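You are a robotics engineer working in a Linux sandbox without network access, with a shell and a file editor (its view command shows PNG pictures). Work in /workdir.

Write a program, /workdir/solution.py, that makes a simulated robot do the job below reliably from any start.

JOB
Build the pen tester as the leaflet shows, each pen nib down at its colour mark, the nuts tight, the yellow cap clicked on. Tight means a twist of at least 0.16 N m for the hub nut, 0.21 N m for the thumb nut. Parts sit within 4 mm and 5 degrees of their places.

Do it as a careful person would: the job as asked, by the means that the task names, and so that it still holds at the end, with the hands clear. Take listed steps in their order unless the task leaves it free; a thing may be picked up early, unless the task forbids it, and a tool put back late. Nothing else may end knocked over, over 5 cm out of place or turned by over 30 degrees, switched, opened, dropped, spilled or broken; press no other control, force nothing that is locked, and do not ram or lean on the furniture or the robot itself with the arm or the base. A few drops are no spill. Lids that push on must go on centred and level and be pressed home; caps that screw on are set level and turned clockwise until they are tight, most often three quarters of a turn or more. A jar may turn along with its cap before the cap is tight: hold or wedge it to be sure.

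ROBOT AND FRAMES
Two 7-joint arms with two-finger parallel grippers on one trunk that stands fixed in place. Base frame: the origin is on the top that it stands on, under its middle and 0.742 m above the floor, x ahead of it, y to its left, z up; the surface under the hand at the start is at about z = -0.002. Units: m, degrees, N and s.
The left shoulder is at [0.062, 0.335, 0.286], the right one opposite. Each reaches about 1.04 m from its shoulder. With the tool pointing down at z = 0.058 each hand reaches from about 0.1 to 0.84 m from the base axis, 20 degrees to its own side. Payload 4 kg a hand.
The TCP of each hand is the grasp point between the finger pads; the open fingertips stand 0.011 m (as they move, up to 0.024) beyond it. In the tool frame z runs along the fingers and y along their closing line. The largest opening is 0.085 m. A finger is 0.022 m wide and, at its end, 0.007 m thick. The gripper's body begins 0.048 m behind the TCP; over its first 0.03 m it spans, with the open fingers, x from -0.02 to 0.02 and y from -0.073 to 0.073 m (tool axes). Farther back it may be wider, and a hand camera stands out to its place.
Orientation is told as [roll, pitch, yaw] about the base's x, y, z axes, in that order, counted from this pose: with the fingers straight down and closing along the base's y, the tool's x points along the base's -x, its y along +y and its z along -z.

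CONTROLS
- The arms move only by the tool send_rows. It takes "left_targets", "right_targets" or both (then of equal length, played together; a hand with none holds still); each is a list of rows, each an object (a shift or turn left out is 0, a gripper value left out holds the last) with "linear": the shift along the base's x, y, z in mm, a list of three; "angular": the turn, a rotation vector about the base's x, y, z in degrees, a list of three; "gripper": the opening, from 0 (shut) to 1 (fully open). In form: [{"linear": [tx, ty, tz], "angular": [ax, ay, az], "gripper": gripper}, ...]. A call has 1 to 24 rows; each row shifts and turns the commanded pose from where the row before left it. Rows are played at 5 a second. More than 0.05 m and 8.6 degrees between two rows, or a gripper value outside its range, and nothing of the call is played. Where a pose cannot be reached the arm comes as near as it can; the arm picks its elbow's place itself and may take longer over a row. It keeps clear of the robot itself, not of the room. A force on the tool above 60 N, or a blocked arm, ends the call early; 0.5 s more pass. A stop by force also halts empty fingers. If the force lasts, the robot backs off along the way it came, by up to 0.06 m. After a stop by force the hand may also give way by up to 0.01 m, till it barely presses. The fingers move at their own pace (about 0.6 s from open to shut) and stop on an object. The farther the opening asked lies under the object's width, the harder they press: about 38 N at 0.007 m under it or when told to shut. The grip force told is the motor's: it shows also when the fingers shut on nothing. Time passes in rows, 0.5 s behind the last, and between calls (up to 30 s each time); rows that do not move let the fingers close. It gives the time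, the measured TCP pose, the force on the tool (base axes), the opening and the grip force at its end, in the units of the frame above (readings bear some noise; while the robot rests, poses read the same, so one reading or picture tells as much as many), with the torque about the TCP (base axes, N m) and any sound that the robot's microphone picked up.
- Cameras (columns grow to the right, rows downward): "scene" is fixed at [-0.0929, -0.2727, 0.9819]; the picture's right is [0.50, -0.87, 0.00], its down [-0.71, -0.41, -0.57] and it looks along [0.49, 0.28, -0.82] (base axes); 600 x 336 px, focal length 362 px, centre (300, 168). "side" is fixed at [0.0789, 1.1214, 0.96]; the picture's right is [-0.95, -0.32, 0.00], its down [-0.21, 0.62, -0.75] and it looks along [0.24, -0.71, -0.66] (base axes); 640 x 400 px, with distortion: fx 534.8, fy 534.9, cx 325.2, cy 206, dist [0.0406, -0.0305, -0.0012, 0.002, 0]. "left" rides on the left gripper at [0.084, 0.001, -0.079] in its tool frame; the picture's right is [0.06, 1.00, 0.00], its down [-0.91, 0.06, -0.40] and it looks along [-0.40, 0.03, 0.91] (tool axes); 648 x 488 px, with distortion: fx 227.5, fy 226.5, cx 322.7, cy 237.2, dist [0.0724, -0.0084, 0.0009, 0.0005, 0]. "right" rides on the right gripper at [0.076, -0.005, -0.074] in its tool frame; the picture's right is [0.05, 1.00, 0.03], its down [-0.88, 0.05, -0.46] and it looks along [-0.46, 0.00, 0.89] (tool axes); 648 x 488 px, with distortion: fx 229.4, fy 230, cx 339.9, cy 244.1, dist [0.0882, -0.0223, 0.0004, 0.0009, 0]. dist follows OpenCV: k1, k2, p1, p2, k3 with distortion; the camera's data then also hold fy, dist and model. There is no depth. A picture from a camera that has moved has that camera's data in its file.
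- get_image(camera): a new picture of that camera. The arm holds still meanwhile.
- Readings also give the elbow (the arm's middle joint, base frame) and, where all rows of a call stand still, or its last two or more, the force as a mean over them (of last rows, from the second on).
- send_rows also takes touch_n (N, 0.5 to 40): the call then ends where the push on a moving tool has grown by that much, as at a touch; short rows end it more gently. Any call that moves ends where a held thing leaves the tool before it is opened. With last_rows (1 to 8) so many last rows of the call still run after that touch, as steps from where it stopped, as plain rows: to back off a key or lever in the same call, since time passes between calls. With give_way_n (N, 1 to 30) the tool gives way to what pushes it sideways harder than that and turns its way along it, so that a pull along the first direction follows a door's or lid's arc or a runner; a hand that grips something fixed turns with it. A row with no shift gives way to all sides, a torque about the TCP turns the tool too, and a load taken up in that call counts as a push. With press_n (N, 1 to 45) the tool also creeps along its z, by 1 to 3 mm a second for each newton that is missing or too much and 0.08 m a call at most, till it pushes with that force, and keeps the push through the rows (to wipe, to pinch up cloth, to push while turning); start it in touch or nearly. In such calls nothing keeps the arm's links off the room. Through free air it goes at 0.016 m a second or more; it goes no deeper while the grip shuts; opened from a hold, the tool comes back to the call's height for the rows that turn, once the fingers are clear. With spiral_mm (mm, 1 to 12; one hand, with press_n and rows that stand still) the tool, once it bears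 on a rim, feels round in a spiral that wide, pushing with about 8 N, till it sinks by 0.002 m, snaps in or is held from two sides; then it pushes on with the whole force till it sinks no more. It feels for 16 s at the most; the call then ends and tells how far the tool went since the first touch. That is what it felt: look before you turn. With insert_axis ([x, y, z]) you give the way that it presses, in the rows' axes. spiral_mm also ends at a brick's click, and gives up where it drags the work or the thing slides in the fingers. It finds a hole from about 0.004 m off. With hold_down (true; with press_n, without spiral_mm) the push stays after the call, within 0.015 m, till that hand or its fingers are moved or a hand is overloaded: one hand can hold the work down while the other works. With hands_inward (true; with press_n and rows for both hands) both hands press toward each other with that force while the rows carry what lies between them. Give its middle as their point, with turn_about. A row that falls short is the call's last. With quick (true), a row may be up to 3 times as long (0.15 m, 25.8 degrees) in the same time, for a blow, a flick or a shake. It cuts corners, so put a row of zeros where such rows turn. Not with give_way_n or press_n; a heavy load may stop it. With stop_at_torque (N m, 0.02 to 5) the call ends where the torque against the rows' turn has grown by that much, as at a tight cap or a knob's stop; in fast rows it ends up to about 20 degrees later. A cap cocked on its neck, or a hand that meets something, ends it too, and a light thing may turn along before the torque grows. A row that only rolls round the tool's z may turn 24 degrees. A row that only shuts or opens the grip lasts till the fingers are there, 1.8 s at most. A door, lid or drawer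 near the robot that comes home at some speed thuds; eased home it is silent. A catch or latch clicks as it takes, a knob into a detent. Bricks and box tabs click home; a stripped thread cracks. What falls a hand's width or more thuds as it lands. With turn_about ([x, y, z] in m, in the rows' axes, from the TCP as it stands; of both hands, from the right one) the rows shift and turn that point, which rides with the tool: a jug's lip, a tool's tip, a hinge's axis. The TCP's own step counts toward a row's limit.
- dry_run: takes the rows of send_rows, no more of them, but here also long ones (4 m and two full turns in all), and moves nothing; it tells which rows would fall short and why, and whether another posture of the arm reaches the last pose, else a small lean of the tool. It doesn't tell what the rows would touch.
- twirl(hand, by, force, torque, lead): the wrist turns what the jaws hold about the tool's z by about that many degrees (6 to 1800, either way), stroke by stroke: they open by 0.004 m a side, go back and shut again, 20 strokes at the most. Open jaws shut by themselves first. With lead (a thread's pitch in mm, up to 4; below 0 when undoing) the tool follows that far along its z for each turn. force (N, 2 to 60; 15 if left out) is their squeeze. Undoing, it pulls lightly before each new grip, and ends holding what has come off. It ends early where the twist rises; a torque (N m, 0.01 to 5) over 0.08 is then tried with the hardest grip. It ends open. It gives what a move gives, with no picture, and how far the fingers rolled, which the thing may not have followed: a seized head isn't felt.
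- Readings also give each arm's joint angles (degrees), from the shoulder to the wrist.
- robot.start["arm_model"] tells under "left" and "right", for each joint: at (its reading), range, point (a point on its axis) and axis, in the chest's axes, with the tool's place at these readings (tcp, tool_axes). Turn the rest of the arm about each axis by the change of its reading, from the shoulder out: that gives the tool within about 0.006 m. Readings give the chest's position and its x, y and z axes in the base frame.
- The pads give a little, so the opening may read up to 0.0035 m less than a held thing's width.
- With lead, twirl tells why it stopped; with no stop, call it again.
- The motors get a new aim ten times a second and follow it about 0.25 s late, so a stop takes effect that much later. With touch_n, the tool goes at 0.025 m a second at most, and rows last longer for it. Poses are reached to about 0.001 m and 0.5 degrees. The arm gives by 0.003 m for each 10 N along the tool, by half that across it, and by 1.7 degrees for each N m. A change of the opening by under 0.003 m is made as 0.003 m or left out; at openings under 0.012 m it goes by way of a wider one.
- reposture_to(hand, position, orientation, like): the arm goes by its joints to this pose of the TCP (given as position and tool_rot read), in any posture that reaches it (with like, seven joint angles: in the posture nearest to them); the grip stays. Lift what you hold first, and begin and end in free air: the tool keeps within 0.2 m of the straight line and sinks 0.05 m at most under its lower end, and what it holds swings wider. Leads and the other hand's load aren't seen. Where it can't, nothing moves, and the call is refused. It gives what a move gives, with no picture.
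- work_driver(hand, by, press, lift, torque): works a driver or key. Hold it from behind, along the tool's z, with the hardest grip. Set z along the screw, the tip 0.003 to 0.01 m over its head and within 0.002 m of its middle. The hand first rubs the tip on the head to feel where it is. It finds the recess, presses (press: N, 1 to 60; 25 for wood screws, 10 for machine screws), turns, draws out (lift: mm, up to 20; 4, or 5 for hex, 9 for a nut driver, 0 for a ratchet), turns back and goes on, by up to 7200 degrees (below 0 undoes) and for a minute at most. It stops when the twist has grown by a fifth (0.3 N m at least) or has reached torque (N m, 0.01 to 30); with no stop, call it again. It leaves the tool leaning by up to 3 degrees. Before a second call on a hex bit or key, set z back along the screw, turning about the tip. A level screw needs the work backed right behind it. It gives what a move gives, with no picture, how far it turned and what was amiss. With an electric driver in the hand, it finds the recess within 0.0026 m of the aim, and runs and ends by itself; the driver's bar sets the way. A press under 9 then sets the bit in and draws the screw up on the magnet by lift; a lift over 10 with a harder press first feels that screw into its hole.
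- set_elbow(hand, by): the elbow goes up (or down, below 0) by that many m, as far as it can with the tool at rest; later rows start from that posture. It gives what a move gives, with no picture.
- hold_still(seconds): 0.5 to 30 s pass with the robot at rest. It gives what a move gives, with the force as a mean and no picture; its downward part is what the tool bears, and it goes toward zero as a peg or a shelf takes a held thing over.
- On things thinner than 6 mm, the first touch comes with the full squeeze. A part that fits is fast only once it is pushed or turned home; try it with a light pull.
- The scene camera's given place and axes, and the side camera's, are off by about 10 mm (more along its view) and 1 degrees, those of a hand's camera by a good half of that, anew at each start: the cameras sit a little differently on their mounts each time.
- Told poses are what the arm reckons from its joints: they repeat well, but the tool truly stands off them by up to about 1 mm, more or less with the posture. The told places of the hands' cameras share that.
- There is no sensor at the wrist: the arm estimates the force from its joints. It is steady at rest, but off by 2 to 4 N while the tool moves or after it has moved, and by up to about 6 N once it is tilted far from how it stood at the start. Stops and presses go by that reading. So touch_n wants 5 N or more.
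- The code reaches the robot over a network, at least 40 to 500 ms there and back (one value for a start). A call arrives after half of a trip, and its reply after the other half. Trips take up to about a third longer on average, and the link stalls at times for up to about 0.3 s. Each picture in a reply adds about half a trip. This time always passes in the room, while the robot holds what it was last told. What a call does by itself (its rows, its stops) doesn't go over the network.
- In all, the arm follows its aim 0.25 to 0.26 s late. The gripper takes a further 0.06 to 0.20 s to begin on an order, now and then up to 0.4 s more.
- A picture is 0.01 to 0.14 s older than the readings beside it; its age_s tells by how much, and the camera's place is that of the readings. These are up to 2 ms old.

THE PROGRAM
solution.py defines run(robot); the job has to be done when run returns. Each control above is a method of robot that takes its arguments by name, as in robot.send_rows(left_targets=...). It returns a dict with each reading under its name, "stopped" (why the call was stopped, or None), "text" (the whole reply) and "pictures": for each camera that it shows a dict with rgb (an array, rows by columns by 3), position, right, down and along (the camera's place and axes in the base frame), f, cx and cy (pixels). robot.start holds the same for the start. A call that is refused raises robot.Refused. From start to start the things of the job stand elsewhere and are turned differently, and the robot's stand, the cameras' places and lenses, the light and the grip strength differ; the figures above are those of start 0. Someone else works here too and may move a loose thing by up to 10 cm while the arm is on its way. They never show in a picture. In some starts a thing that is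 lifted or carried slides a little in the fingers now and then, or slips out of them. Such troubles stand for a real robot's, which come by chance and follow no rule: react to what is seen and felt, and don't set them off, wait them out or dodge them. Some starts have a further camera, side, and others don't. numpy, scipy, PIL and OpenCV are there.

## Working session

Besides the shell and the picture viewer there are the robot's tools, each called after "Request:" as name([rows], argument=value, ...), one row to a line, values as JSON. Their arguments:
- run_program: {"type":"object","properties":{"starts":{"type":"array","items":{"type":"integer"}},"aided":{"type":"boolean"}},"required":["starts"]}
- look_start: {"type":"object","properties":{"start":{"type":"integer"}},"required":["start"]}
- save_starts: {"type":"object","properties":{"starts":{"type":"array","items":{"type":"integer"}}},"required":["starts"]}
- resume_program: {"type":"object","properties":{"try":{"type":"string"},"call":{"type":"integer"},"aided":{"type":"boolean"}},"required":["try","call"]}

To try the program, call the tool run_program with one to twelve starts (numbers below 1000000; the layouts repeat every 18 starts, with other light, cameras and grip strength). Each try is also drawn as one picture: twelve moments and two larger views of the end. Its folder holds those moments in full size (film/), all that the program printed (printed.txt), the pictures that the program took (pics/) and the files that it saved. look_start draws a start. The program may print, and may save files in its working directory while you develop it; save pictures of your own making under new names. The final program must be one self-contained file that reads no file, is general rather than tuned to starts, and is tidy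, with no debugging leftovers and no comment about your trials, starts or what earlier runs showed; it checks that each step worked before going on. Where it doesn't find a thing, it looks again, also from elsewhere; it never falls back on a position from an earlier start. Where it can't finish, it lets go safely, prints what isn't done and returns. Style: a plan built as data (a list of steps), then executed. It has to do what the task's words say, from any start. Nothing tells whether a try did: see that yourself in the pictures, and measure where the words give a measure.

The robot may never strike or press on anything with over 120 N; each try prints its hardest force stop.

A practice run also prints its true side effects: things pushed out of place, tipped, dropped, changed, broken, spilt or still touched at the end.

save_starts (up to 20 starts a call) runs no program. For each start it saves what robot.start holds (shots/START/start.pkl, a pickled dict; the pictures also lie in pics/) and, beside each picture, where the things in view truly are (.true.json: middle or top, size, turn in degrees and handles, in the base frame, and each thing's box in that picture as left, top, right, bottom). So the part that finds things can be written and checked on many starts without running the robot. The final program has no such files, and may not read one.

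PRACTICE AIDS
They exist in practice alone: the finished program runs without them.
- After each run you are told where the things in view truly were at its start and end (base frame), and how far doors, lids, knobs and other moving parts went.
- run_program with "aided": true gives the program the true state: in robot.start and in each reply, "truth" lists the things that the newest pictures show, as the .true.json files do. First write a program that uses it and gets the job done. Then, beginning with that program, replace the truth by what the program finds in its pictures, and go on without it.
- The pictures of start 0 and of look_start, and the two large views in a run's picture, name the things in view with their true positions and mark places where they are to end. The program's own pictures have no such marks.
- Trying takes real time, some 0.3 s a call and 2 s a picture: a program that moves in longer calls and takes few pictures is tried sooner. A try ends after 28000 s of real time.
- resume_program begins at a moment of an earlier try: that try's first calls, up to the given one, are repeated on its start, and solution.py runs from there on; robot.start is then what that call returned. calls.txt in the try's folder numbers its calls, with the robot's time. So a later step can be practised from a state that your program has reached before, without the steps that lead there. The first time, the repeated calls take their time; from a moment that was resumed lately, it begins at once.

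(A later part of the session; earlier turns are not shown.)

Request:
run_program(starts=[104,105,106,107,108,109,110,111,112])

```text
start 104: the program ran to its end; ended at 1476 s after 715 calls; force stops 0; side effects: none; picture: runs/033_start104/film.png
truly, at the start (base frame, m): drive wheel middle [0.415, 0.199, 0.009], turned -13.0 degrees; thrust bearing middle [0.474, -0.104, 0.003], turned 141.0 degrees; test plate middle [0.09, 0.163, 0.008], turned 98.0 degrees; pillar middle [0.348, -0.385, 0.033], turned -54.0 degrees; pillar middle [0.378, -0.278, 0.033], turned 104.0 degrees; pen bridge middle [0.185, -0.08, 0.003], turned -84.0 degrees; guide bush middle [0.303, 0.578, 0.013], turned 133.0 degrees; test pen middle [0.383, 0.425, 0.067], turned -82.0 degrees; pen weight middle [0.347, -0.203, 0.008], turned 108.0 degrees; guide bush middle [0.416, 0.134, 0.013], turned -145.0 degrees; test pen middle [0.39, 0.374, 0.067], turned -82.0 degrees; pen weight middle [0.401, -0.056, 0.008], turned 70.0 degrees; guide bush middle [0.187, -0.315, 0.013], turned 113.0 degrees; test pen middle [0.376, 0.477, 0.067], turned -82.0 degrees; pen weight middle [0.174, 0.358, 0.008], turned -144.0 degrees; shaft cap middle [0.49, -0.174, 0.005], turned -173.0 degrees
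truly, at the end (base frame, m): drive wheel middle [0.256, 0.003, 0.042], turned -85.0 degrees; thrust bearing middle [0.311, 0.093, 0.036], turned 120.0 degrees; test plate middle [0.311, 0.093, 0.053], turned 55.0 degrees; pillar middle [0.328, -0.024, 0.066], turned -46.0 degrees; pillar middle [0.295, 0.21, 0.066], turned 142.0 degrees; pen bridge middle [0.311, 0.093, 0.107], turned -82.0 degrees; guide bush middle [0.302, 0.166, 0.106], turned 131.0 degrees; test pen middle [0.302, 0.166, 0.112], turned -95.0 degrees; pen weight middle [0.303, 0.167, 0.175], turned 85.0 degrees; guide bush middle [0.319, 0.038, 0.106], turned -98.0 degrees; test pen middle [0.306, 0.13, 0.112], turned -114.0 degrees; pen weight middle [0.318, 0.04, 0.175], turned 98.0 degrees; guide bush middle [0.306, 0.13, 0.106], turned 70.0 degrees; test pen middle [0.318, 0.039, 0.112], turned 135.0 degrees; pen weight middle [0.306, 0.129, 0.175], turned -176.0 degrees; shaft cap middle [0.257, 0.003, 0.063], turned -168.0 degrees
The pen tester is built.

start 105: the program ran to its end; ended at 1665 s after 836 calls; force stops 0; side effects: none; picture: runs/033_start105/film.png
truly, at the start (base frame, m): drive wheel middle [0.186, -0.061, 0.009], turned 85.0 degrees; thrust bearing middle [0.268, -0.446, 0.002], turned 77.0 degrees; test plate middle [0.231, 0.153, 0.008], turned -76.0 degrees; pillar middle [0.401, -0.337, 0.031], turned -42.0 degrees; pillar middle [0.3, -0.392, 0.031], turned 109.0 degrees; pen bridge middle [0.04, -0.528, 0.002], turned -136.0 degrees; guide bush middle [0.409, -0.435, 0.012], turned -115.0 degrees; test pen middle [0.452, 0.085, 0.065], turned -98.0 degrees; pen weight middle [0.385, 0.251, 0.008], turned -154.0 degrees; guide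 bush middle [0.155, -0.515, 0.012], turned -127.0 degrees; test pen middle [0.445, 0.034, 0.065], turned -98.0 degrees; pen weight middle [0.408, -0.259, 0.008], turned 41.0 degrees; guide bush middle [0.332, 0.272, 0.012], turned 4.0 degrees; test pen middle [0.46, 0.135, 0.065], turned -98.0 degrees; pen weight middle [0.327, -0.747, 0.008], turned -163.0 degrees; hub nut middle [0.186, -0.632, 0.003], turned 76.0 degrees
truly, at the end (base frame, m): drive wheel middle [0.215, -0.284, 0.041], turned 46.0 degrees; thrust bearing middle [0.291, -0.215, 0.035], turned 179.0 degrees; test plate middle [0.291, -0.215, 0.051], turned -144.0 degrees; pillar middle [0.308, -0.1, 0.064], turned -40.0 degrees; pillar middle [0.275, -0.33, 0.064], turned 140.0 degrees; pen bridge middle [0.291, -0.215, 0.104], turned -98.0 degrees; guide bush middle [0.283, -0.27, 0.103], turned -55.0 degrees; test pen middle [0.302, -0.143, 0.11], turned -89.0 degrees; pen weight middle [0.296, -0.18, 0.171], turned 108.0 degrees; guide bush middle [0.296, -0.179, 0.103], turned -41.0 degrees; test pen middle [0.296, -0.179, 0.109], turned 158.0 degrees; pen weight middle [0.282, -0.271, 0.171], turned 22.0 degrees; guide bush middle [0.302, -0.143, 0.103], turned -100.0 degrees; test pen middle [0.283, -0.27, 0.109], turned -167.0 degrees; pen weight middle [0.303, -0.143, 0.172], turned 102.0 degrees; shaft cap middle [0.215, -0.284, 0.061], turned 99.0 degrees
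fit blue pen at the blue mark: the pen slipped out of the fingers
fit weight at the red mark: the weight slipped out of the fingers
The pen tester is built.

start 106: the program ran to its end; ended at 2104 s after 1071 calls; force stops 0; side effects: none; picture: runs/033_start106/film.png
truly, at the start (base frame, m): drive wheel middle [0.36, 0.43, 0.006], turned 51.0 degrees; thrust bearing middle [0.135, -0.048, -0.001], turned -10.0 degrees; test plate middle [0.504, 0.65, 0.005], turned 104.0 degrees; pillar middle [0.145, -0.266, 0.03], turned 141.0 degrees; pillar middle [0.334, 0.0, 0.03], turned 13.0 degrees; pen bridge middle [-0.034, 0.107, -0.001], turned 50.0 degrees; guide bush middle [0.073, 0.057, 0.006], turned -125.0 degrees; test pen middle [0.635, 0.296, 0.065], turned -137.0 degrees; pen weight middle [0.24, -0.041, 0.005], turned 163.0 degrees; guide bush middle [0.631, 0.419, 0.01], turned 108.0 degrees; test pen middle [0.595, 0.259, 0.065], turned -137.0 degrees; pen weight middle [0.702, 0.279, 0.005], turned 149.0 degrees; guide bush middle [0.176, -0.089, 0.01], turned -150.0 degrees; test pen middle [0.674, 0.333, 0.065], turned -137.0 degrees; pen weight middle [0.204, 0.248, 0.005], turned 55.0 degrees; shaft cap middle [-0.024, -0.109, 0.001], turned 75.0 degrees
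truly, at the end (base frame, m): drive wheel middle [0.214, 0.154, 0.04], turned -6.0 degrees; thrust bearing middle [0.322, 0.162, 0.033], turned 54.0 degrees; test plate middle [0.323, 0.162, 0.051], turned 47.0 degrees; pillar middle [0.233, 0.078, 0.064], turned 124.0 degrees; pillar middle [0.412, 0.246, 0.064], turned 46.0 degrees; pen bridge middle [0.322, 0.163, 0.107], turned -137.0 degrees; guide bush middle [0.379, 0.215, 0.106], turned 57.0 degrees; test pen middle [0.379, 0.215, 0.113], turned -165.0 degrees; pen weight middle [0.353, 0.189, 0.178], turned -164.0 degrees; guide bush middle [0.351, 0.189, 0.106], turned 105.0 degrees; test pen middle [0.352, 0.189, 0.113], turned -142.0 degrees; pen weight middle [0.38, 0.215, 0.178], turned 71.0 degrees; guide bush middle [0.28, 0.123, 0.106], turned -152.0 degrees; test pen middle [0.28, 0.124, 0.113], turned -144.0 degrees; pen weight middle [0.281, 0.125, 0.178], turned 58.0 degrees; shaft cap middle [0.214, 0.154, 0.062], turned 123.0 degrees
fit cap at the shaft: the cap is the other way round
fit pillar at the right stud: the pillar slipped out of the fingers
The pen tester is built.

start 107: the program ran to its end; ended at 1502 s after 705 calls; force stops 0; side effects: none; picture: runs/033_start107/film.png
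truly, at the start (base frame, m): drive wheel middle [0.523, -0.32, 0.005], turned 169.0 degrees; thrust bearing middle [0.555, -0.75, -0.003], turned -165.0 degrees; test plate middle [0.261, 0.138, 0.004], turned -162.0 degrees; pillar middle [0.535, -0.579, 0.031], turned 167.0 degrees; pillar middle [0.369, -0.806, 0.031], turned -45.0 degrees; pen bridge middle [0.19, -0.681, -0.003], turned -124.0 degrees; guide bush middle [0.202, -0.158, 0.009], turned 91.0 degrees; test pen middle [0.417, 0.082, 0.069], turned -78.0 degrees; pen weight middle [0.128, 0.012, 0.004], turned -71.0 degrees; guide bush middle [0.175, -0.32, 0.009], turned 64.0 degrees; test pen middle [0.43, 0.025, 0.069], turned -78.0 degrees; pen weight middle [0.416, -0.666, 0.004], turned 20.0 degrees; guide bush middle [0.496, -0.157, 0.009], turned -153.0 degrees; test pen middle [0.404, 0.139, 0.069], turned -78.0 degrees; pen weight middle [0.156, -0.406, 0.004], turned -61.0 degrees; shaft cap middle [0.207, -0.239, -0.001], turned -95.0 degrees
truly, at the end (base frame, m): drive wheel middle [0.319, -0.36, 0.042], turned -178.0 degrees; thrust bearing middle [0.372, -0.254, 0.035], turned -172.0 degrees; test plate middle [0.372, -0.255, 0.054], turned 120.0 degrees; pillar middle [0.344, -0.125, 0.068], turned -171.0 degrees; pillar middle [0.401, -0.385, 0.068], turned -13.0 degrees; pen bridge middle [0.372, -0.255, 0.114], turned -77.0 degrees; guide bush middle [0.363, -0.213, 0.113], turned 84.0 degrees; test pen middle [0.353, -0.174, 0.121], turned -127.0 degrees; pen weight middle [0.363, -0.211, 0.192], turned 41.0 degrees; guide bush middle [0.354, -0.174, 0.113], turned 37.0 degrees; test pen middle [0.363, -0.213, 0.121], turned -116.0 degrees; pen weight middle [0.352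, -0.172, 0.192], turned 113.0 degrees; guide bush middle [0.386, -0.316, 0.113], turned 170.0 degrees; test pen middle [0.386, -0.316, 0.12], turned -116.0 degrees; pen weight middle [0.384, -0.314, 0.192], turned 1.0 degrees; shaft cap middle [0.319, -0.36, 0.065], turned -129.0 degrees
fit thumb nut at the left stud: the thumb nut is no longer where it was
The pen tester is built.

start 108: the program ran to its end; ended at 1593 s after 782 calls; force stops 0; side effects: none; picture: runs/033_start108/film.png
truly, at the start (base frame, m): drive wheel middle [0.336, -0.368, 0.011], turned -31.0 degrees; thrust bearing middle [0.119, 0.151, 0.004], turned -176.0 degrees; test plate middle [0.376, 0.463, 0.01], turned -101.0 degrees; pillar middle [0.504, 0.193, 0.034], turned -71.0 degrees; pillar middle [0.4, -0.375, 0.034], turned -108.0 degrees; pen bridge middle [0.183, -0.106, 0.004], turned 77.0 degrees; guide bush middle [0.341, -0.141, 0.014], turned -175.0 degrees; test pen middle [0.552, 0.435, 0.069], turned -104.0 degrees; pen weight middle [0.432, -0.29, 0.01], turned 49.0 degrees; guide bush middle [0.283, -0.193, 0.014], turned 103.0 degrees; test pen middle [0.539, 0.384, 0.069], turned -104.0 degrees; pen weight middle [0.272, -0.12, 0.01], turned 172.0 degrees; guide bush middle [0.691, 0.347, 0.014], turned 107.0 degrees; test pen middle [0.561, 0.487, 0.069], turned -104.0 degrees; pen weight middle [0.538, 0.219, 0.01], turned -175.0 degrees; shaft cap middle [0.216, 0.178, 0.006], turned -27.0 degrees
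truly, at the end (base frame, m): drive wheel middle [0.276, 0.089, 0.044], turned 37.0 degrees; thrust bearing middle [0.361, 0.153, 0.037], turned 150.0 degrees; test plate middle [0.361, 0.153, 0.055], turned -106.0 degrees; pillar middle [0.39, 0.269, 0.068], turned -56.0 degrees; pillar middle [0.333, 0.037, 0.068], turned -42.0 degrees; pen bridge middle [0.361, 0.152, 0.109], turned -104.0 degrees; guide bush middle [0.348, 0.097, 0.108], turned -149.0 degrees; test pen middle [0.38, 0.225, 0.115], turned -137.0 degrees; pen weight middle [0.38, 0.227, 0.179], turned 155.0 degrees; guide bush middle [0.37, 0.19, 0.108], turned 105.0 degrees; test pen middle [0.37, 0.19, 0.115], turned -111.0 degrees; pen weight middle [0.37, 0.192, 0.179], turned -162.0 degrees; guide bush middle [0.38, 0.225, 0.108], turned 123.0 degrees; test pen middle [0.347, 0.097, 0.115], turned -140.0 degrees; pen weight middle [0.346, 0.095, 0.179], turned 141.0 degrees; shaft cap middle [0.276, 0.089, 0.065], turned -42.0 degrees
fit wheel at the shaft: the wheel is no longer where it was
The pen tester is built.

start 109: the program ran to its end; ended at 1617 s after 788 calls; force stops 0; side effects: none; picture: runs/033_start109/film.png
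truly, at the start (base frame, m): drive wheel middle [0.363, 0.503, 0.01], turned -149.0 degrees; thrust bearing middle [0.307, 0.066, 0.003], turned -165.0 degrees; test plate middle [0.222, 0.506, 0.009], turned 26.0 degrees; pillar middle [0.238, -0.166, 0.034], turned -133.0 degrees; pillar middle [0.595, -0.049, 0.034], turned -169.0 degrees; pen bridge middle [0.125, 0.096, 0.003], turned -96.0 degrees; guide bush middle [0.194, 0.711, 0.014], turned 60.0 degrees; test pen middle [0.418, 0.582, 0.07], turned -88.0 degrees; pen weight middle [0.182, 0.289, 0.009], turned 97.0 degrees; guide bush middle [0.601, -0.116, 0.014], turned -75.0 degrees; test pen middle [0.419, 0.528, 0.07], turned -88.0 degrees; pen weight middle [0.249, 0.051, 0.009], turned -81.0 degrees; guide bush middle [0.466, -0.236, 0.014], turned 149.0 degrees; test pen middle [0.416, 0.636, 0.07], turned -88.0 degrees; pen weight middle [0.388, -0.073, 0.009], turned -83.0 degrees; shaft cap middle [0.119, -0.129, 0.005], turned 93.0 degrees
truly, at the end (base frame, m): drive wheel middle [0.244, 0.174, 0.045], turned 146.0 degrees; thrust bearing middle [0.311, 0.261, 0.038], turned -131.0 degrees; test plate middle [0.311, 0.261, 0.055], turned -23.0 degrees; pillar middle [0.314, 0.137, 0.069], turned -120.0 degrees; pillar middle [0.308, 0.384, 0.069], turned -127.0 degrees; pen bridge middle [0.312, 0.261, 0.112], turned -89.0 degrees; guide bush middle [0.31, 0.338, 0.111], turned 47.0 degrees; test pen middle [0.31, 0.338, 0.117], turned -99.0 degrees; pen weight middle [0.311, 0.201, 0.183], turned 69.0 degrees; guide bush middle [0.313, 0.203, 0.111], turned -4.0 degrees; test pen middle [0.31, 0.301, 0.117], turned -137.0 degrees; pen weight middle [0.308, 0.301, 0.183], turned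 61.0 degrees; guide bush middle [0.31, 0.3, 0.111], turned 119.0 degrees; test pen middle [0.313, 0.202, 0.117], turned 142.0 degrees; pen weight middle [0.311, 0.339, 0.183], turned -81.0 degrees; shaft cap middle [0.244, 0.174, 0.066], turned 109.0 degrees
fit bush at the blue mark: the bush slipped out of the fingers
The pen tester is built.

start 110: the program ran to its end; ended at 1431 s after 713 calls; force stops 0; side effects: none; picture: runs/033_start110/film.png
truly, at the start (base frame, m): drive wheel middle [0.461, 0.003, 0.012], turned -7.0 degrees; thrust bearing middle [0.427, -0.138, 0.005], turned 96.0 degrees; test plate middle [0.111, 0.517, 0.011], turned -120.0 degrees; pillar middle [0.34, 0.105, 0.038], turned -3.0 degrees; pillar middle [0.44, 0.154, 0.038], turned -34.0 degrees; pen bridge middle [0.206, 0.005, 0.005], turned -98.0 degrees; guide bush middle [0.322, -0.083, 0.016], turned -111.0 degrees; test pen middle [0.468, 0.623, 0.078], turned -94.0 degrees; pen weight middle [0.178, 0.236, 0.011], turned 39.0 degrees; guide bush middle [0.572, 0.632, 0.016], turned -80.0 degrees; test pen middle [0.467, 0.563, 0.078], turned -94.0 degrees; pen weight middle [0.323, 0.554, 0.011], turned -17.0 degrees; guide bush middle [0.454, 0.842, 0.016], turned 123.0 degrees; test pen middle [0.472, 0.682, 0.078], turned -94.0 degrees; pen weight middle [0.103, -0.037, 0.011], turned 28.0 degrees; shaft cap middle [0.335, 0.044, 0.007], turned -107.0 degrees
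truly, at the end (base frame, m): drive wheel middle [0.249, 0.226, 0.05], turned 49.0 degrees; thrust bearing middle [0.331, 0.313, 0.042], turned 113.0 degrees; test plate middle [0.33, 0.313, 0.062], turned 175.0 degrees; pillar middle [0.32, 0.178, 0.076], turned 12.0 degrees; pillar middle [0.34, 0.446, 0.076], turned 21.0 degrees; pen bridge middle [0.331, 0.312, 0.123], turned -94.0 degrees; guide bush middle [0.334, 0.355, 0.122], turned -85.0 degrees; test pen middle [0.338, 0.396, 0.129], turned -150.0 degrees; pen weight middle [0.328, 0.249, 0.201], turned 4.0 degrees; guide bush middle [0.326, 0.249, 0.122], turned -91.0 degrees; test pen middle [0.334, 0.356, 0.129], turned -109.0 degrees; pen weight middle [0.336, 0.357, 0.201], turned -40.0 degrees; guide bush middle [0.338, 0.396, 0.122], turned 119.0 degrees; test pen middle [0.327, 0.249, 0.129], turned -151.0 degrees; pen weight middle [0.339, 0.397, 0.201], turned 114.0 degrees; shaft cap middle [0.248, 0.226, 0.073], turned -71.0 degrees
fit bearing at the spindle: the bearing slipped out of the fingers
The pen tester is built.

start 111: the program ran to its end; ended at 2831 s after 1176 calls; force stops 0; side effects: tester bearing on the floor; picture: runs/033_start111/film.png
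truly, at the start (base frame, m): drive wheel middle [0.324, 0.025, 0.01], turned -153.0 degrees; thrust bearing middle [0.39, -0.021, 0.003], turned -128.0 degrees; test plate middle [0.229, 0.521, 0.009], turned 43.0 degrees; pillar middle [0.448, 0.015, 0.037], turned 69.0 degrees; pillar middle [0.288, 0.063, 0.037], turned 157.0 degrees; pen bridge middle [0.168, 0.008, 0.003], turned -94.0 degrees; guide bush middle [0.497, 0.674, 0.015], turned -78.0 degrees; test pen middle [0.458, 0.57, 0.076], turned -92.0 degrees; pen weight middle [0.163, 0.213, 0.009], turned 79.0 degrees; guide bush middle [0.306, 0.804, 0.015], turned -106.0 degrees; test pen middle [0.455, 0.511, 0.076], turned -92.0 degrees; pen weight middle [-0.002, 0.104, 0.009], turned 150.0 degrees; guide bush middle [0.306, -0.228, 0.015], turned 48.0 degrees; test pen middle [0.46, 0.629, 0.076], turned -92.0 degrees; pen weight middle [0.055, 0.6, 0.009], turned 101.0 degrees; shaft cap middle [0.476, 0.191, 0.005], turned 130.0 degrees
truly, at the end (base frame, m): drive wheel middle [0.324, 0.025, 0.01], turned -153.0 degrees; thrust bearing middle [0.496, -0.677, -0.737], turned -142.0 degrees; test plate middle [0.229, 0.521, 0.009], turned 43.0 degrees; pillar middle [0.448, 0.015, 0.037], turned 69.0 degrees; pillar middle [0.288, 0.063, 0.037], turned 157.0 degrees; pen bridge middle [0.104, -0.06, 0.003], turned -96.0 degrees; guide bush middle [0.497, 0.674, 0.015], turned -78.0 degrees; test pen middle [0.458, 0.57, 0.076], turned -92.0 degrees; pen weight middle [0.163, 0.213, 0.009], turned 79.0 degrees; guide bush middle [0.306, 0.804, 0.015], turned -106.0 degrees; test pen middle [0.455, 0.511, 0.076], turned -92.0 degrees; pen weight middle [-0.002, 0.104, 0.009], turned 150.0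 degrees; guide bush middle [0.306, -0.228, 0.015], turned 48.0 degrees; test pen middle [0.46, 0.629, 0.076], turned -92.0 degrees; pen weight middle [0.055, 0.6, 0.009], turned 101.0 degrees; shaft cap middle [0.476, 0.191, 0.005], turned 130.0 degrees
fit bearing at the spindle: the bearing slipped out of the fingers
fit bearing at the spindle: the bearing slipped out of the fingers
fit bearing at the spindle: the bearing slipped out of the fingers
fit bearing at the spindle: the bearing is no longer where it was
fit bearing at the spindle: the bearing is no longer where it was
fit bearing at the spindle: the fingers did not get hold of the bearing
fit bearing at the spindle: the fingers did not get hold of the bearing
fit bearing at the spindle: there is no clear way for the arm
fit bearing at the spindle: the bearing is no longer where it was
fit bearing at the spindle: the bearing is no longer where it was
fit bearing at the spindle: the bearing was not found
fit bearing at the spindle: the fingers did not get hold of the bearing
Not done: fit bearing at the spindle; fit wheel at the shaft; fit plate at the spindle; fit cap at the shaft; click cap at the shaft; fit hub nut at the spindle; tighten hub nut at the spindle; fit pillar at the left stud; fit pillar at the right stud; fit bridge at the spindle; fit thumb nut at the left stud; tighten thumb nut at the left stud; fit thumb nut at the right stud; tighten thumb nut at the right stud; read marks; fit bush at the green mark; fit bush at the blue mark; fit bush at the red mark; fit green pen at the green mark; fit blue pen at the blue mark; fit red pen at the red mark; fit weight at the green mark; fit weight at the blue mark; fit weight at the red mark

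start 112: the program ran to its end; ended at 1582 s after 803 calls; force stops 0; side effects: none; picture: runs/033_start112/film.png
truly, at the start (base frame, m): drive wheel middle [0.552, 0.447, 0.009], turned 89.0 degrees; thrust bearing middle [0.558, -0.219, 0.002], turned 138.0 degrees; test plate middle [0.113, 0.174, 0.008], turned -74.0 degrees; pillar middle [0.484, -0.093, 0.033], turned 80.0 degrees; pillar middle [0.527, -0.497, 0.033], turned -168.0 degrees; pen bridge middle [0.317, -0.334, 0.002], turned -81.0 degrees; guide bush middle [0.482, -0.397, 0.013], turned 162.0 degrees; test pen middle [0.405, 0.321, 0.069], turned -79.0 degrees; pen weight middle [0.176, -0.235, 0.008], turned -138.0 degrees; guide bush middle [0.136, 0.378, 0.013], turned 45.0 degrees; test pen middle [0.415, 0.268, 0.069], turned -79.0 degrees; pen weight middle [0.659, -0.364, 0.008], turned 146.0 degrees; guide bush middle [0.543, -0.321, 0.013], turned -55.0 degrees; test pen middle [0.394, 0.373, 0.069], turned -79.0 degrees; pen weight middle [0.243, 0.27, 0.008], turned 95.0 degrees; shaft cap middle [0.45, -0.242, 0.004], turned 157.0 degrees
truly, at the end (base frame, m): drive wheel middle [0.304, -0.11, 0.043], turned -30.0 degrees; thrust bearing middle [0.355, -0.014, 0.037], turned 139.0 degrees; test plate middle [0.354, -0.014, 0.054], turned -133.0 degrees; pillar middle [0.331, 0.105, 0.067], turned 72.0 degrees; pillar middle [0.378, -0.134, 0.067], turned -137.0 degrees; pen bridge middle [0.354, -0.015, 0.11], turned -79.0 degrees; guide bush middle [0.347, 0.024, 0.109], turned 154.0 degrees; test pen middle [0.339, 0.06, 0.115], turned -108.0 degrees; pen weight middle [0.367, -0.072, 0.181], turned -86.0 degrees; guide bush middle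 [0.339, 0.06, 0.109], turned -73.0 degrees; test pen middle [0.346, 0.024, 0.115], turned -152.0 degrees; pen weight middle [0.338, 0.059, 0.181], turned -152.0 degrees; guide bush middle [0.365, -0.071, 0.109], turned -54.0 degrees; test pen middle [0.366, -0.072, 0.115], turned 163.0 degrees; pen weight middle [0.346, 0.025, 0.181], turned 46.0 degrees; shaft cap middle [0.304, -0.11, 0.065], turned 158.0 degrees
fit bush at the red mark: the arm was stopped on its way
The pen tester is built.
```

```bash
cd /workdir && ls runs/033_start111 runs/033_start111/film | head -30 && ls runs/033_start111/pics | wc -l && cut -c1-230 runs/033_start111/calls.txt | sed -n 1,6p; cat runs/033_start111/printed.txt | head -20 | cut -c1-200
```

```text
runs/033_start111:
calls.txt
film
film.png
pics
printed.txt
solution.py

runs/033_start111/film:
00_0s.png
01_43s.png
02_122s.png
03_206s.png
04_373s.png
05_593s.png
06_951s.png
07_1177s.png
08_1479s.png
09_1821s.png
10_2491s.png
11_2831s.png
770
1 3.7 s reposture_to
2 5.5 s send_rows
3 6.2 s send_rows
4 10.0 s reposture_to
5 11.7 s send_rows
6 11.8 s get_image
fit bearing at the spindle: the bearing slipped out of the fingers
fit bearing at the spindle: the bearing slipped out of the fingers
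fit bearing at the spindle: the bearing slipped out of the fingers
fit bearing at the spindle: the bearing is no longer where it was
fit bearing at the spindle: the bearing is no longer where it was
fit bearing at the spindle: the fingers did not get hold of the bearing
fit bearing at the spindle: the fingers did not get hold of the bearing
fit bearing at the spindle: there is no clear way for the arm
fit bearing at the spindle: the bearing is no longer where it was
fit bearing at the spindle: the bearing is no longer where it was
fit bearing at the spindle: the bearing was not found
fit bearing at the spindle: the fingers did not get hold of the bearing
Not done: fit bearing at the spindle; fit wheel at the shaft; fit plate at the spindle; fit cap at the shaft; click cap at the shaft; fit hub nut at the spindle; tighten hub nut at the spindle; fit pi
```

View /workdir/runs/033_start111/film.png

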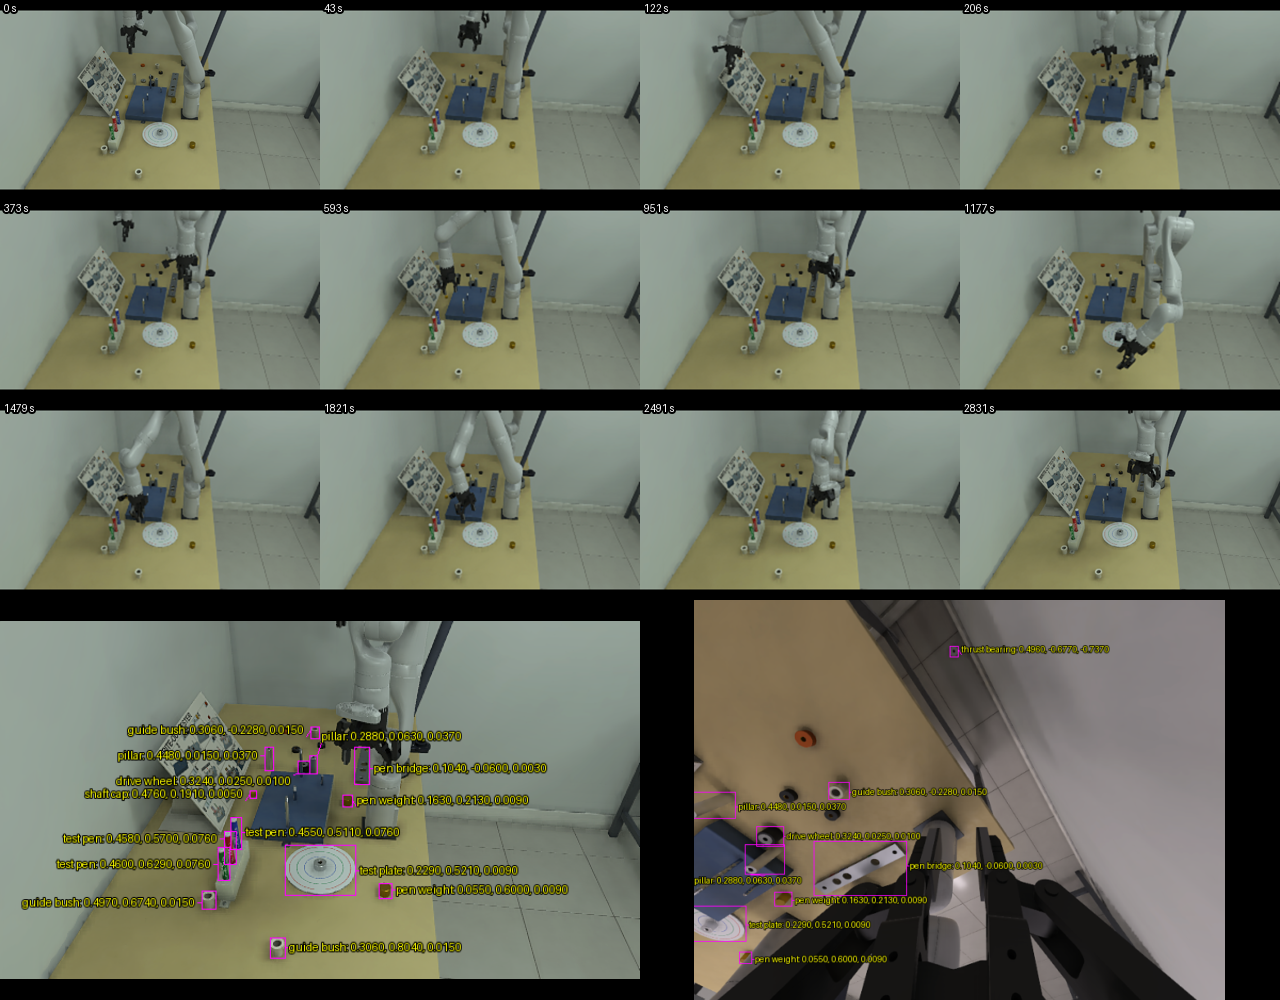

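```bash
cd /workdir && cat src/55_handling.py
```

```text
# ---------------------------------------------------------------------------
# Picking parts up and putting them down
# ---------------------------------------------------------------------------

# A part goes from `start` to `goal` in one grip; `first` and `last` number the hand's poses there.
Move = namedtuple("Move", "arm grip start first goal last")


class Handler(Crew):
    """The crew at work on single parts."""

    move = None

    def strain(self, arm, part, poses, width):
        """How awkward it is to grip or release the part at each pose; infinite where it cannot be done."""
        stations = np.array([poses, backed(poses, APPROACH / 2), backed(poses, APPROACH),
                             shifted(poses, self.bench.rise(part) * UP)])
        slack = posture(arm.hand, stations)[3].min(0)
        tips = poses[:, 2] - np.abs(tool_axes(poses)[:, 2]) @ [PAD, 0, tip_depth(width)]
        able = (slack > 0) & (np.abs(poses[:, 4] - 15) < 61) & (tips > part.lowest + 0.0012)
        strain = np.full(len(poses), np.inf)
        if able.any():
            centres, radii = arm_balls(arm.hand, stations[:, able].reshape(-1, 5), hand_balls(width + PLAY))
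            fingers, solids = radii < 0.007, self.room(part) + self.other(arm).waiting
            free = part.fallen or part.lowest < self.bench.level + 0.003
            floor = part.lowest + 0.0015 if free else part.top[2] - part.shape.grip * part.scale
            higher = [solid for solid in solids if solid.ceiling > floor]
            gaps = np.minimum(clearance(centres[:, fingers], radii[fingers] - 0.0008, higher, 0.02) * 2,
                              clearance(centres[:, ~fingers], radii[~fingers], solids + part.solids(), 0.04))
            gaps = gaps.reshape(len(stations), -1).min(0)
            shut = hand_balls(width)
            centres, radii = arm_balls(arm.hand, poses[able], shut[shut[:, 3] < 0.007])
            strain[able] = np.where((gaps > 0.002) & (clearance(centres, radii, higher, 0.001) > -0.0004),
                                    0.08 / np.maximum(gaps, 0.002) + 30 / (slack[able] + 3)
                                    + 0.3 * np.abs(poses[able, 4]), np.inf)
        for failed, dead_end in self.dead_ends:
            alike = (np.abs(wrap(poses - dead_end)) < [0.05, 0.05, 0.2, 25, 15]) & (failed is arm)
            strain += 32 * alike.all(1) + 8 * alike[:, :3].all(1)
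        return strain

    def strains(self, part, grips):
        """For each grip, the strain on each arm at each of its poses."""
        strains = []
        for width, alike in itertools.groupby(grips, lambda grip: grip.width):
            poses = [part.hand_poses(grip) for grip in alike]
            strain = np.array([self.strain(arm, part, np.concatenate(poses), width) for arm in self.arms])
            strains += np.split(strain, np.cumsum([len(some) for some in poses])[:-1], axis=1)
        return strains

    def next_move(self, part, seat):
        """The first move of the easiest way to the seat, which may lead over the table for a new grip."""
        starts = [part, part.flipped()] if part.reversible and part.lies else [part]
        cost, move = self.easiest_way(starts, [seat])
        if cost > 60:
            leans = [lean for lean in part.leans(part.fallen or part.kind == "pen") if lean < 180]
            cost, move = self.easiest_way(starts, [seat, *self.bench.rests(part, leans, (part.top + seat.top) / 2)])
        print('   move total', round(cost, 1))  # DEV
        return move

    def easiest_way(self, starts, goals):
        """The cost and the first move of the best way from one of the starts to the first goal, by the others."""
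        grips = goals[0].grips()
        looseness = np.array([(1400 * max(0.0, 0.008 - grip.bite())) ** 2 for grip in grips])
        strains = [self.strains(stop, grips) for stop in (*goals, *starts)]
        for strain, grip in zip(strains[0], grips):
            strain[:, 180 - grip.lean > grip.seat_slant] = np.inf
        least = np.array([[strain.min(1, initial=np.inf) for strain in row] for row in strains])
        hops = (least[:, None] + least[:len(goals)] + looseness[:, None]
                + [20 + 2 * (arm is not self.active) for arm in self.arms])
        to_go = np.array([0.0] + [np.inf] * (len(goals) - 1))
        for _ in range(3):
            to_go = np.minimum(to_go, (hops[:len(goals)].min((2, 3)) + to_go).min(1))
        totals = hops[len(goals):] + to_go[:, None, None] + self.variety(hops.shape[1:])
        if totals.min() == np.inf:
            return np.inf, None
        start, goal, way, hand = np.unravel_index(totals.argmin(), totals.shape)
        arm, grip = self.arms[hand], grips[way]
        taking, leaving = starts[start].hand_poses(grip)[:, None], goals[goal].hand_poses(grip)
        cost = strains[len(goals) + start][way][hand, :, None] + strains[goal][way][hand]
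        cost += 0.3 * (effort(arm.hand, arm.pose, taking) + effort(arm.hand, taking, leaving))
        first, last = np.unravel_index(np.argmin(cost + self.variety(cost.shape)), cost.shape)
        return totals.min(), Move(arm, grip, starts[start], first, goals[goal], last)

    def locate(self, part, views, reach, rise=0.0, least=0.22):
        """The part as close pictures show it, up to `reach` aside and `rise` higher or lower; None if they don't."""
        solids, turn = self.bench.solids(part), 0.05 * (part.lies or part.kind == "bridge")
        seen = part.nudged(views, (reach, reach, rise), solids=solids)
        seen = seen.fitted(views, [0.001, 0.001, rise / 4, 0, 0, turn], solids=solids, reaches=(2, 1.5, 1))
        print('   locate', part.name, (1000 * (seen.top - part.top)).round(1), round(seen.likeness(views, solids), 2))  # DEV
        NOTES.append(('locate', REC.n, part, seen, [v.n for v in views]))  # DEV
        return seen if seen.likeness(views, solids) > least else None

    def pick(self, move):
        arm, grip, bench, self.move = move.arm, move.grip, self.bench, move
        self.use(arm)
        above = backed(move.start.hand_poses(grip)[move.first], APPROACH)
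        views = [self.peek(arm, above, move.start, grip.width + PLAY)]
        part = self.locate(move.start, views, 0.005)
        if part:
            bench.take(move.start)
            bench.loose.append(part)
            self.travel(arm, [backed(part.hand_poses(grip)[move.first], APPROACH)])
            views.append(arm.picture())
        still = part and self.locate(part, views[1:], 0.002, least=0.11)
        if not still or np.linalg.norm(np.cross(still.middle - part.middle, unit(views[1].eye - part.middle))) > 0.003:
            bench.lose(part or move.start)
            raise Setback(f"the {grip.name} is no longer where it was")
        if part.reversed_in(views):
            bench.loose[-1] = part.flipped()
            raise Setback(f"the {part.name} is the other way round")
        arm.line(part.hand_poses(grip)[move.first], 0.005, touch_n=10)
        if np.linalg.norm(arm.to_tool(part).middle - grip.middle) < np.clip(0.4 * grip.bite(), 0.002, 0.004):
            arm.set_opening(0.0)
        if not arm.spans(grip.width):
            bench.lose(part)
            self.dead_ends.append((arm, arm.pose))
            arm.let_go(grip.width)
            raise Setback(f"the fingers did not get hold of the {part.name}")
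        bench.take(part)
        arm.held = arm.to_tool(part).moved([0, -arm.to_tool(part).middle[1], 0])
        if not arm.line(shifted(arm.pose, bench.rise(part) * UP), 0.01):
            raise Setback(f"the {part.name} did not come up")

    def roll_clear(self, part):
        """Roll a lying part away from what it rests against, with the closed fingertips. False if they have no room."""
        solids, length, options = self.bench.solids(part), part.sections[0][2], []
        away = max(heading(part.yaw + np.array([-90, 90])),
                   key=lambda way: clearance(part.core() + 0.025 * way, np.zeros(len(part.core())),
                                             [solid for solid in solids if solid.ceiling > part.lowest + 0.003]))
        leads = np.linspace(-0.006, 0.006, 13)
        for arm, turn, off, lead in itertools.product(self.arms, (0, 180), (0, -0.3, 0.3), leads):
            crest = part.below((0.55 + off) * length) + part.radius * UP
            first = pose_for(crest + lead * away, tip_depth(0) * UP, bearing(away) + turn)
            stroke = np.array([shifted(first, share * 2 * (PAD - 0.002 - lead) * away + height * UP)
                               for share, height in ((0, APPROACH), (0, 0), (1, 0), (1, APPROACH))])
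            gap = self.gaps(arm, stroke, hand_balls(0), solids).min()
            if gap > 0.0003:
                options.append((lead + 0.01 * abs(off) - 1.2 * min(gap, 0.002) - 0.01 * gap, arm, stroke))
        if not options:
            return False
        _, arm, stroke = min(options, key=lambda option: option[0])
        self.use(arm)
        self.travel(arm, stroke[:1], 0.0)
        arm.line(shifted(stroke[1], -0.003 * UP), 0.003, touch_n=6)
        arm.press(5)
        arm.line(shifted(arm.pose, (stroke[2] - stroke[1])[:3]), 0.002, press_n=5)
        arm.resync()
        arm.glide(stroke[3], 0.005)
        rolled = part.moved((stroke[2] - stroke[1])[:3] / 2)
        self.bench.lose(part)
        seen = self.locate(rolled, [self.peek(arm, arm.pose, rolled, 2 * part.radius + PLAY)], 0.008)
        if seen:
            self.bench.missing.pop()
            self.bench.loose.append(seen)
        return True

    def follow_grip(self, arm, view):
        """Take note of how the held part has moved in the fingers."""
        part = arm.to_room(arm.held)
        NOTES.append(('grip', REC.n, part, part, [view.n]))  # DEV
        if part.sunk(view): print('   SLID', round(1000 * part.sunk(view), 1))  # DEV
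        part = part.moved(-part.sunk(view) * UP)
        arm.held = arm.to_tool(part.swung(view) if part.kind == "pen" else part)
        print('   grip', true_slide(arm))  # DEV

    def put(self, arm, goal, number, mouth=None):
        """Lower the held part to the goal, centred on the mouth that it goes onto or into, and leave it."""
        def pose(height, aside=0.0):
            return shifted(goal.hand_poses(arm.held)[number], height * UP + aside)

        def short():
            return arm.to_room(arm.held).middle[2] - goal.middle[2]

        def lower(height, aside=0.0):
            near = pose(rise - 0.009, aside)
            arm.glide(pose(rise - 0.007, aside), 0.004)
            arm.play(np.concatenate([straight(arm.pose, near, 0.002), straight(near, pose(height, aside), 0.004)]),
                     touch_n=8)
            print('   short', round(1000 * short(), 1))  # DEV

        rise, middle = self.bench.rise(goal), goal.top
        if mouth:
            view = self.peek(arm, pose(rise), mouth)
            goal = goal.moved((self.locate(mouth, [view], 0.003 + mouth.shape.sway) or mouth).top - mouth.top)
            self.follow_grip(arm, view)
        self.travel(arm, [pose(rise)])
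        self.follow_grip(arm, arm.picture())
        if mouth and mouth.shape.sway:
            # Rubbing round on a pen would turn the plate under it, so the part is dabbed on.
            for shift in (0.0, *(0.0015 * heading(np.array([0, 180, 90, 270])))):
                lower(0.001, shift)
                if not 0.008 < short() < rise - HOVER + 0.005:
                    break
                arm.glide(pose(rise, shift))
            if short() < 0.008:
                # A small stir draws the nib under the middle of the bush, so that the pen leans little.
                goal = goal.moved(middle - goal.top + np.clip((goal.top - middle) / 2, -0.0007, 0.0007))
                stir = (0.0, *(0.0018 * heading(np.arange(0, 391, 30))), 0.0)
                arm.play(np.array([*(pose(0.001, shift) for shift in stir), pose(-0.0005)]), touch_n=15)
                arm.set_opening(arm.opening + 0.003)
        else:
            lower(-0.002)
            if mouth and short() > np.clip((rise - HOVER) / 2, 0.0015, 0.004):
                arm.press(10, spiral_mm=4)
                print('   short', round(1000 * short(), 1))  # DEV
        if mouth and short() > np.clip((rise - HOVER) / 2, 0.0035, 0.008):
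            arm.held = arm.to_tool(arm.to_room(arm.held).moved(min(0.0, rise - HOVER - short()) * UP))
            arm.line(pose(short()))
            arm.glide(pose(rise + 0.005), 0.005)
            raise Setback(f"the {goal.name} did not go down to its place")
        arm.let_go(arm.held.width)
        return goal

    def set_aside(self, arm):
        """Put the held part down on the table, or else back where it was taken."""
        part = arm.to_room(arm.held)
        arm.line(shifted(arm.pose, self.bench.rise(part) * UP), 0.01)
        options = [(1e9, self.move.start, self.move.first)]
        for rest in self.bench.rests(part, part.leans(self.move.start.fallen), part.middle):
            strain = self.strain(arm, rest, rest.hand_poses(arm.held), arm.held.width)
            options += [(cost + 20 * np.linalg.norm(rest.top - part.top), rest, n) for n, cost in enumerate(strain)]
        _, rest, number = min(options, key=lambda option: option[0])
        self.bench.loose.append(self.put(arm, rest, number))
```

```bash
cd /workdir && ls runs/033_start111/pics | grep png | sed -n 1,140p | tr '\n' ' '; echo; awk '{printf "%s:%s:%s ", $1,$2,substr($4,1,3)} NR==260{exit}' runs/033_start111/calls.txt; cat mont.py | head -20
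```

```text
000_left.png 000_right.png 000_scene.png 000_side.png 008_right.png 010_right.png 013_right.png 015_right.png 018_right.png 022_right.png 024_right.png 025_left.png 028_left.png 030_left.png 033_left.png 035_left.png 039_left.png 042_left.png 050_left.png 054_left.png 058_left.png 060_left.png 063_left.png 065_left.png 068_left.png 075_left.png 087_left.png 089_left.png 099_right.png 1001_left.png 1005_left.png 1010_left.png 1012_left.png 1014_left.png 1017_left.png 1020_left.png 1022_left.png 1027_left.png 1029_left.png 102_right.png 1036_left.png 1039_left.png 1042_left.png 1045_left.png 1048_left.png 1050_left.png 1055_left.png 1057_left.png 1059_left.png 1061_left.png 1063_left.png 1065_left.png 1067_left.png 1069_left.png 1071_left.png 1073_left.png 1075_left.png 1078_left.png 1080_left.png 1084_left.png 1086_left.png 1088_left.png 1090_left.png 1092_left.png 1094_left.png 1096_left.png 109_right.png 1100_left.png 1108_left.png 1112_left.png 1115_left.png 1118_left.png 1121_left.png 1125_left.png 1127_left.png 112_right.png 1131_left.png 1135_left.png 1137_left.png 1139_left.png 1141_left.png 1143_left.png 1146_left.png 1148_left.png 1150_left.png 1152_left.png 1154_left.png 1156_left.png 1158_left.png 115_right.png 1160_left.png 1163_left.png 1165_left.png 1167_left.png 1171_left.png 1174_left.png 1178_left.png 1183_left.png 1185_left.png 1187_left.png 1193_left.png 1195_left.png 1197_left.png 1199_left.png 1203_left.png 1207_right.png 120_right.png 1216_right.png 1218_right.png 1222_right.png 1228_right.png 122_right.png 1230_right.png 1233_right.png 1235_right.png 1238_right.png 1240_right.png 124_right.png 126_right.png 135_right.png 137_right.png 146_right.png 148_right.png 150_right.png 152_right.png 154_right.png 157_right.png 159_right.png 169_right.png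 171_right.png 174_right.png 176_right.png 184_right.png 187_right.png 189_right.png 191_right.png 193_right.png 196_right.png 199_right.png 202_right.png 
1:3.7:rep 2:5.5:sen 3:6.2:sen 4:10.0:rep 5:11.7:sen 6:11.8:get 7:14.3:sen 8:14.4:get 9:16.9:sen 10:17.0:get 11:19.5:sen 12:19.6:get 13:22.1:sen 14:22.2:get 15:24.7:sen 16:27.1:rep 17:27.4:get 18:29.8:sen 19:29.9:get 20:30.1:get 21:32.5:sen 22:32.7:get 23:35.1:sen 24:35.2:get 25:37.7:sen 26:37.8:get 27:40.3:sen 28:40.4:get 29:42.9:sen 30:45.5:rep 31:45.6:get 32:48.1:sen 33:48.2:get 34:52.4:sen 35:54.0:sen 36:56.5:rep 37:58.4:sen 38:61.2:sen 39:61.4:get 40:63.9:sen 41:66.3:sen 42:66.4:get 43:69.8:sen 44:72.3:rep 45:72.4:get 46:76.2:sen 47:76.4:get 48:78.9:sen 49:79.0:get 50:83.9:sen 51:84.0:get 52:87.1:sen 53:87.2:get 54:92.5:sen 55:98.6:sen 56:99.8:sen 57:103.0:rep 58:103.1:get 59:108.7:sen 60:109.5:sen 61:114.5:sen 62:117.8:rep 63:122.4:sen 64:128.4:sen 65:131.3:rep 66:131.4:get 67:134.8:sen 68:134.9:get 69:139.1:sen 70:142.9:sen 71:146.4:sen 72:150.3:rep 73:152.3:rep 74:154.7:sen 75:157.8:sen 76:157.9:get 77:160.2:sen 78:160.3:get 79:163.2:sen 80:165.3:sen 81:167.6:rep 82:169.8:sen 83:172.2:rep 84:172.3:get 85:175.2:sen 86:178.0:sen 87:178.1:get 88:181.4:sen 89:181.5:get 90:185.6:sen 91:189.8:sen 92:192.3:rep 93:192.4:get 94:195.0:sen 95:195.2:get 96:197.1:sen 97:197.2:get 98:199.7:sen 99:199.8:get 100:206.3:sen 101:208.4:sen 102:209.8:sen 103:211.4:sen 104:213.7:sen 105:247.1:sen 106:247.2:get 107:249.1:sen 108:249.2:get 109:251.5:sen 110:252.7:sen 111:253.7:sen 112:255.8:sen 113:257.0:sen 114:258.6:sen 115:260.7:sen 116:260.8:get 117:263.1:sen 118:263.2:get 119:266.0:sen 120:266.1:get 121:268.6:sen 122:268.7:get 123:271.7:sen 124:271.8:get 125:283.9:sen 126:284.0:get 127:285.9:sen 128:286.0:get 129:288.4:sen 130:289.9:sen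 131:291.0:sen 132:295.5:sen 133:297.1:sen 134:298.7:sen 135:300.8:sen 136:302.9:sen 137:303.1:get 138:306.1:sen 139:306.2:get 140:318.6:sen 141:318.7:get 142:320.6:sen 143:320.7:get 144:323.2:sen 145:324.4:sen 146:325.5:sen 147:328.3:sen 148:329.9:sen 149:331.6:sen 150:333.5:sen 151:333.6:get 152:336.0:sen 153:336.1:get 154:339.6:sen 155:339.7:get 156:343.0:sen 157:343.1:get 158:352.1:sen 159:352.3:get 160:354.2:sen 161:354.3:get 162:357.4:sen 163:359.0:sen 164:359.1:get 165:360.6:sen 166:361.8:sen 167:361.9:get 168:366.7:sen 169:366.8:get 170:373.4:sen 171:379.5:sen 172:383.6:sen 173:383.7:get 174:390.0:sen 175:390.1:get 176:392.4:sen 177:395.0:rep 178:397.6:sen 179:397.7:get 180:401.6:sen 181:401.7:get 182:405.0:sen 183:405.1:get 184:407.9:sen 185:408.0:get 186:411.8:sen 187:411.9:get 188:414.8:sen 189:414.9:get 190:417.4:sen 191:420.2:sen 192:422.5:rep 193:422.6:get 194:425.2:sen 195:425.3:get 196:429.3:sen 197:431.4:rep 198:431.5:get 199:433.1:sen 200:434.4:sen 201:436.4:sen 202:438.8:rep 203:438.9:get 204:441.8:sen 205:444.2:sen 206:444.3:get 207:446.8:sen 208:449.4:rep 209:449.6:get 210:453.9:sen 211:454.0:get 212:477.6:sen 213:477.7:get 214:480.4:sen 215:480.6:get 216:493.4:sen 217:496.8:sen 218:500.4:sen 219:502.0:sen 220:505.6:sen 221:508.2:sen 222:510.1:sen 223:510.2:get 224:519.1:sen 225:522.7:sen 226:524.3:sen 227:527.9:sen 228:530.7:sen 229:532.2:sen 230:532.3:get 231:542.9:sen 232:546.3:sen 233:548.7:rep 234:552.4:sen 235:554.0:sen 236:557.9:sen 237:560.5:sen 238:561.9:sen 239:562.0:get 240:565.0:sen 241:565.1:get 242:567.6:sen 243:567.7:get 244:570.0:sen 245:570.2:get 246:574.5:sen 247:574.6:get 248:577.4:sen 249:577.5:get 250:593.5:sen 251:596.9:sen 252:597.0:get 253:599.6:sen 254:601.9:rep 255:602.0:get 256:604.1:sen 257:604.3:get 258:607.8:sen 259:608.0:get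 260:611.6:sen import sys,cv2,numpy as np
def mont(files,out,cols=3,s=1.0,label=True):
    ims=[cv2.imread(f) if isinstance(f,str) else f for f in files]
    ims=[cv2.resize(i,None,fx=s,fy=s,interpolation=cv2.INTER_CUBIC if s>1 else cv2.INTER_AREA) for i in ims]
    H=max(i.shape[0] for i in ims);W=max(i.shape[1] for i in ims)
    rows=(len(ims)+cols-1)//cols
    o=np.zeros((H*rows,W*min(cols,len(ims)),3),np.uint8)
    for k,i in enumerate(ims):
        if label and isinstance(files[k],str): cv2.putText(i,files[k].split('/')[-1][:-4],(4,i.shape[0]-6),0,0.5,(0,255,255),1)
        o[k//cols*H:k//cols*H+i.shape[0],k%cols*W:k%cols*W+i.shape[1]]=i
    cv2.imwrite(out,o)
if __name__=='__main__':
    mont(sys.argv[3:],'/workdir/view/m.png',int(sys.argv[1]),float(sys.argv[2]))
```

```bash
cd /workdir && P=runs/033_start111/pics; python3 mont.py 4 0.62 $P/109_right.png $P/112_right.png $P/115_right.png $P/120_right.png $P/122_right.png $P/124_right.png $P/126_right.png $P/135_right.png $P/137_right.png $P/146_right.png $P/148_right.png $P/150_right.png $P/152_right.png $P/154_right.png $P/157_right.png $P/159_right.png; cp view/m.png view/a.png; python3 mont.py 4 0.62 $(for n in 169 171 174 176 184 187 189 191 193 196 199 202; do echo $P/${n}_right.png; done); ls $P | grep png | grep -E '^2[0-9][0-9]_' | tr '\n' ' '
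```

```text
202_right.png 204_right.png 209_left.png 211_left.png 216_left.png 218_left.png 220_left.png 222_left.png 224_left.png 226_left.png 231_left.png 233_left.png 236_left.png 241_left.png 245_left.png 248_left.png 250_left.png 253_left.png 255_left.png 264_left.png 271_left.png 282_left.png 284_left.png 286_left.png 288_left.png 290_left.png 292_left.png 296_left.png 299_left.png 
```

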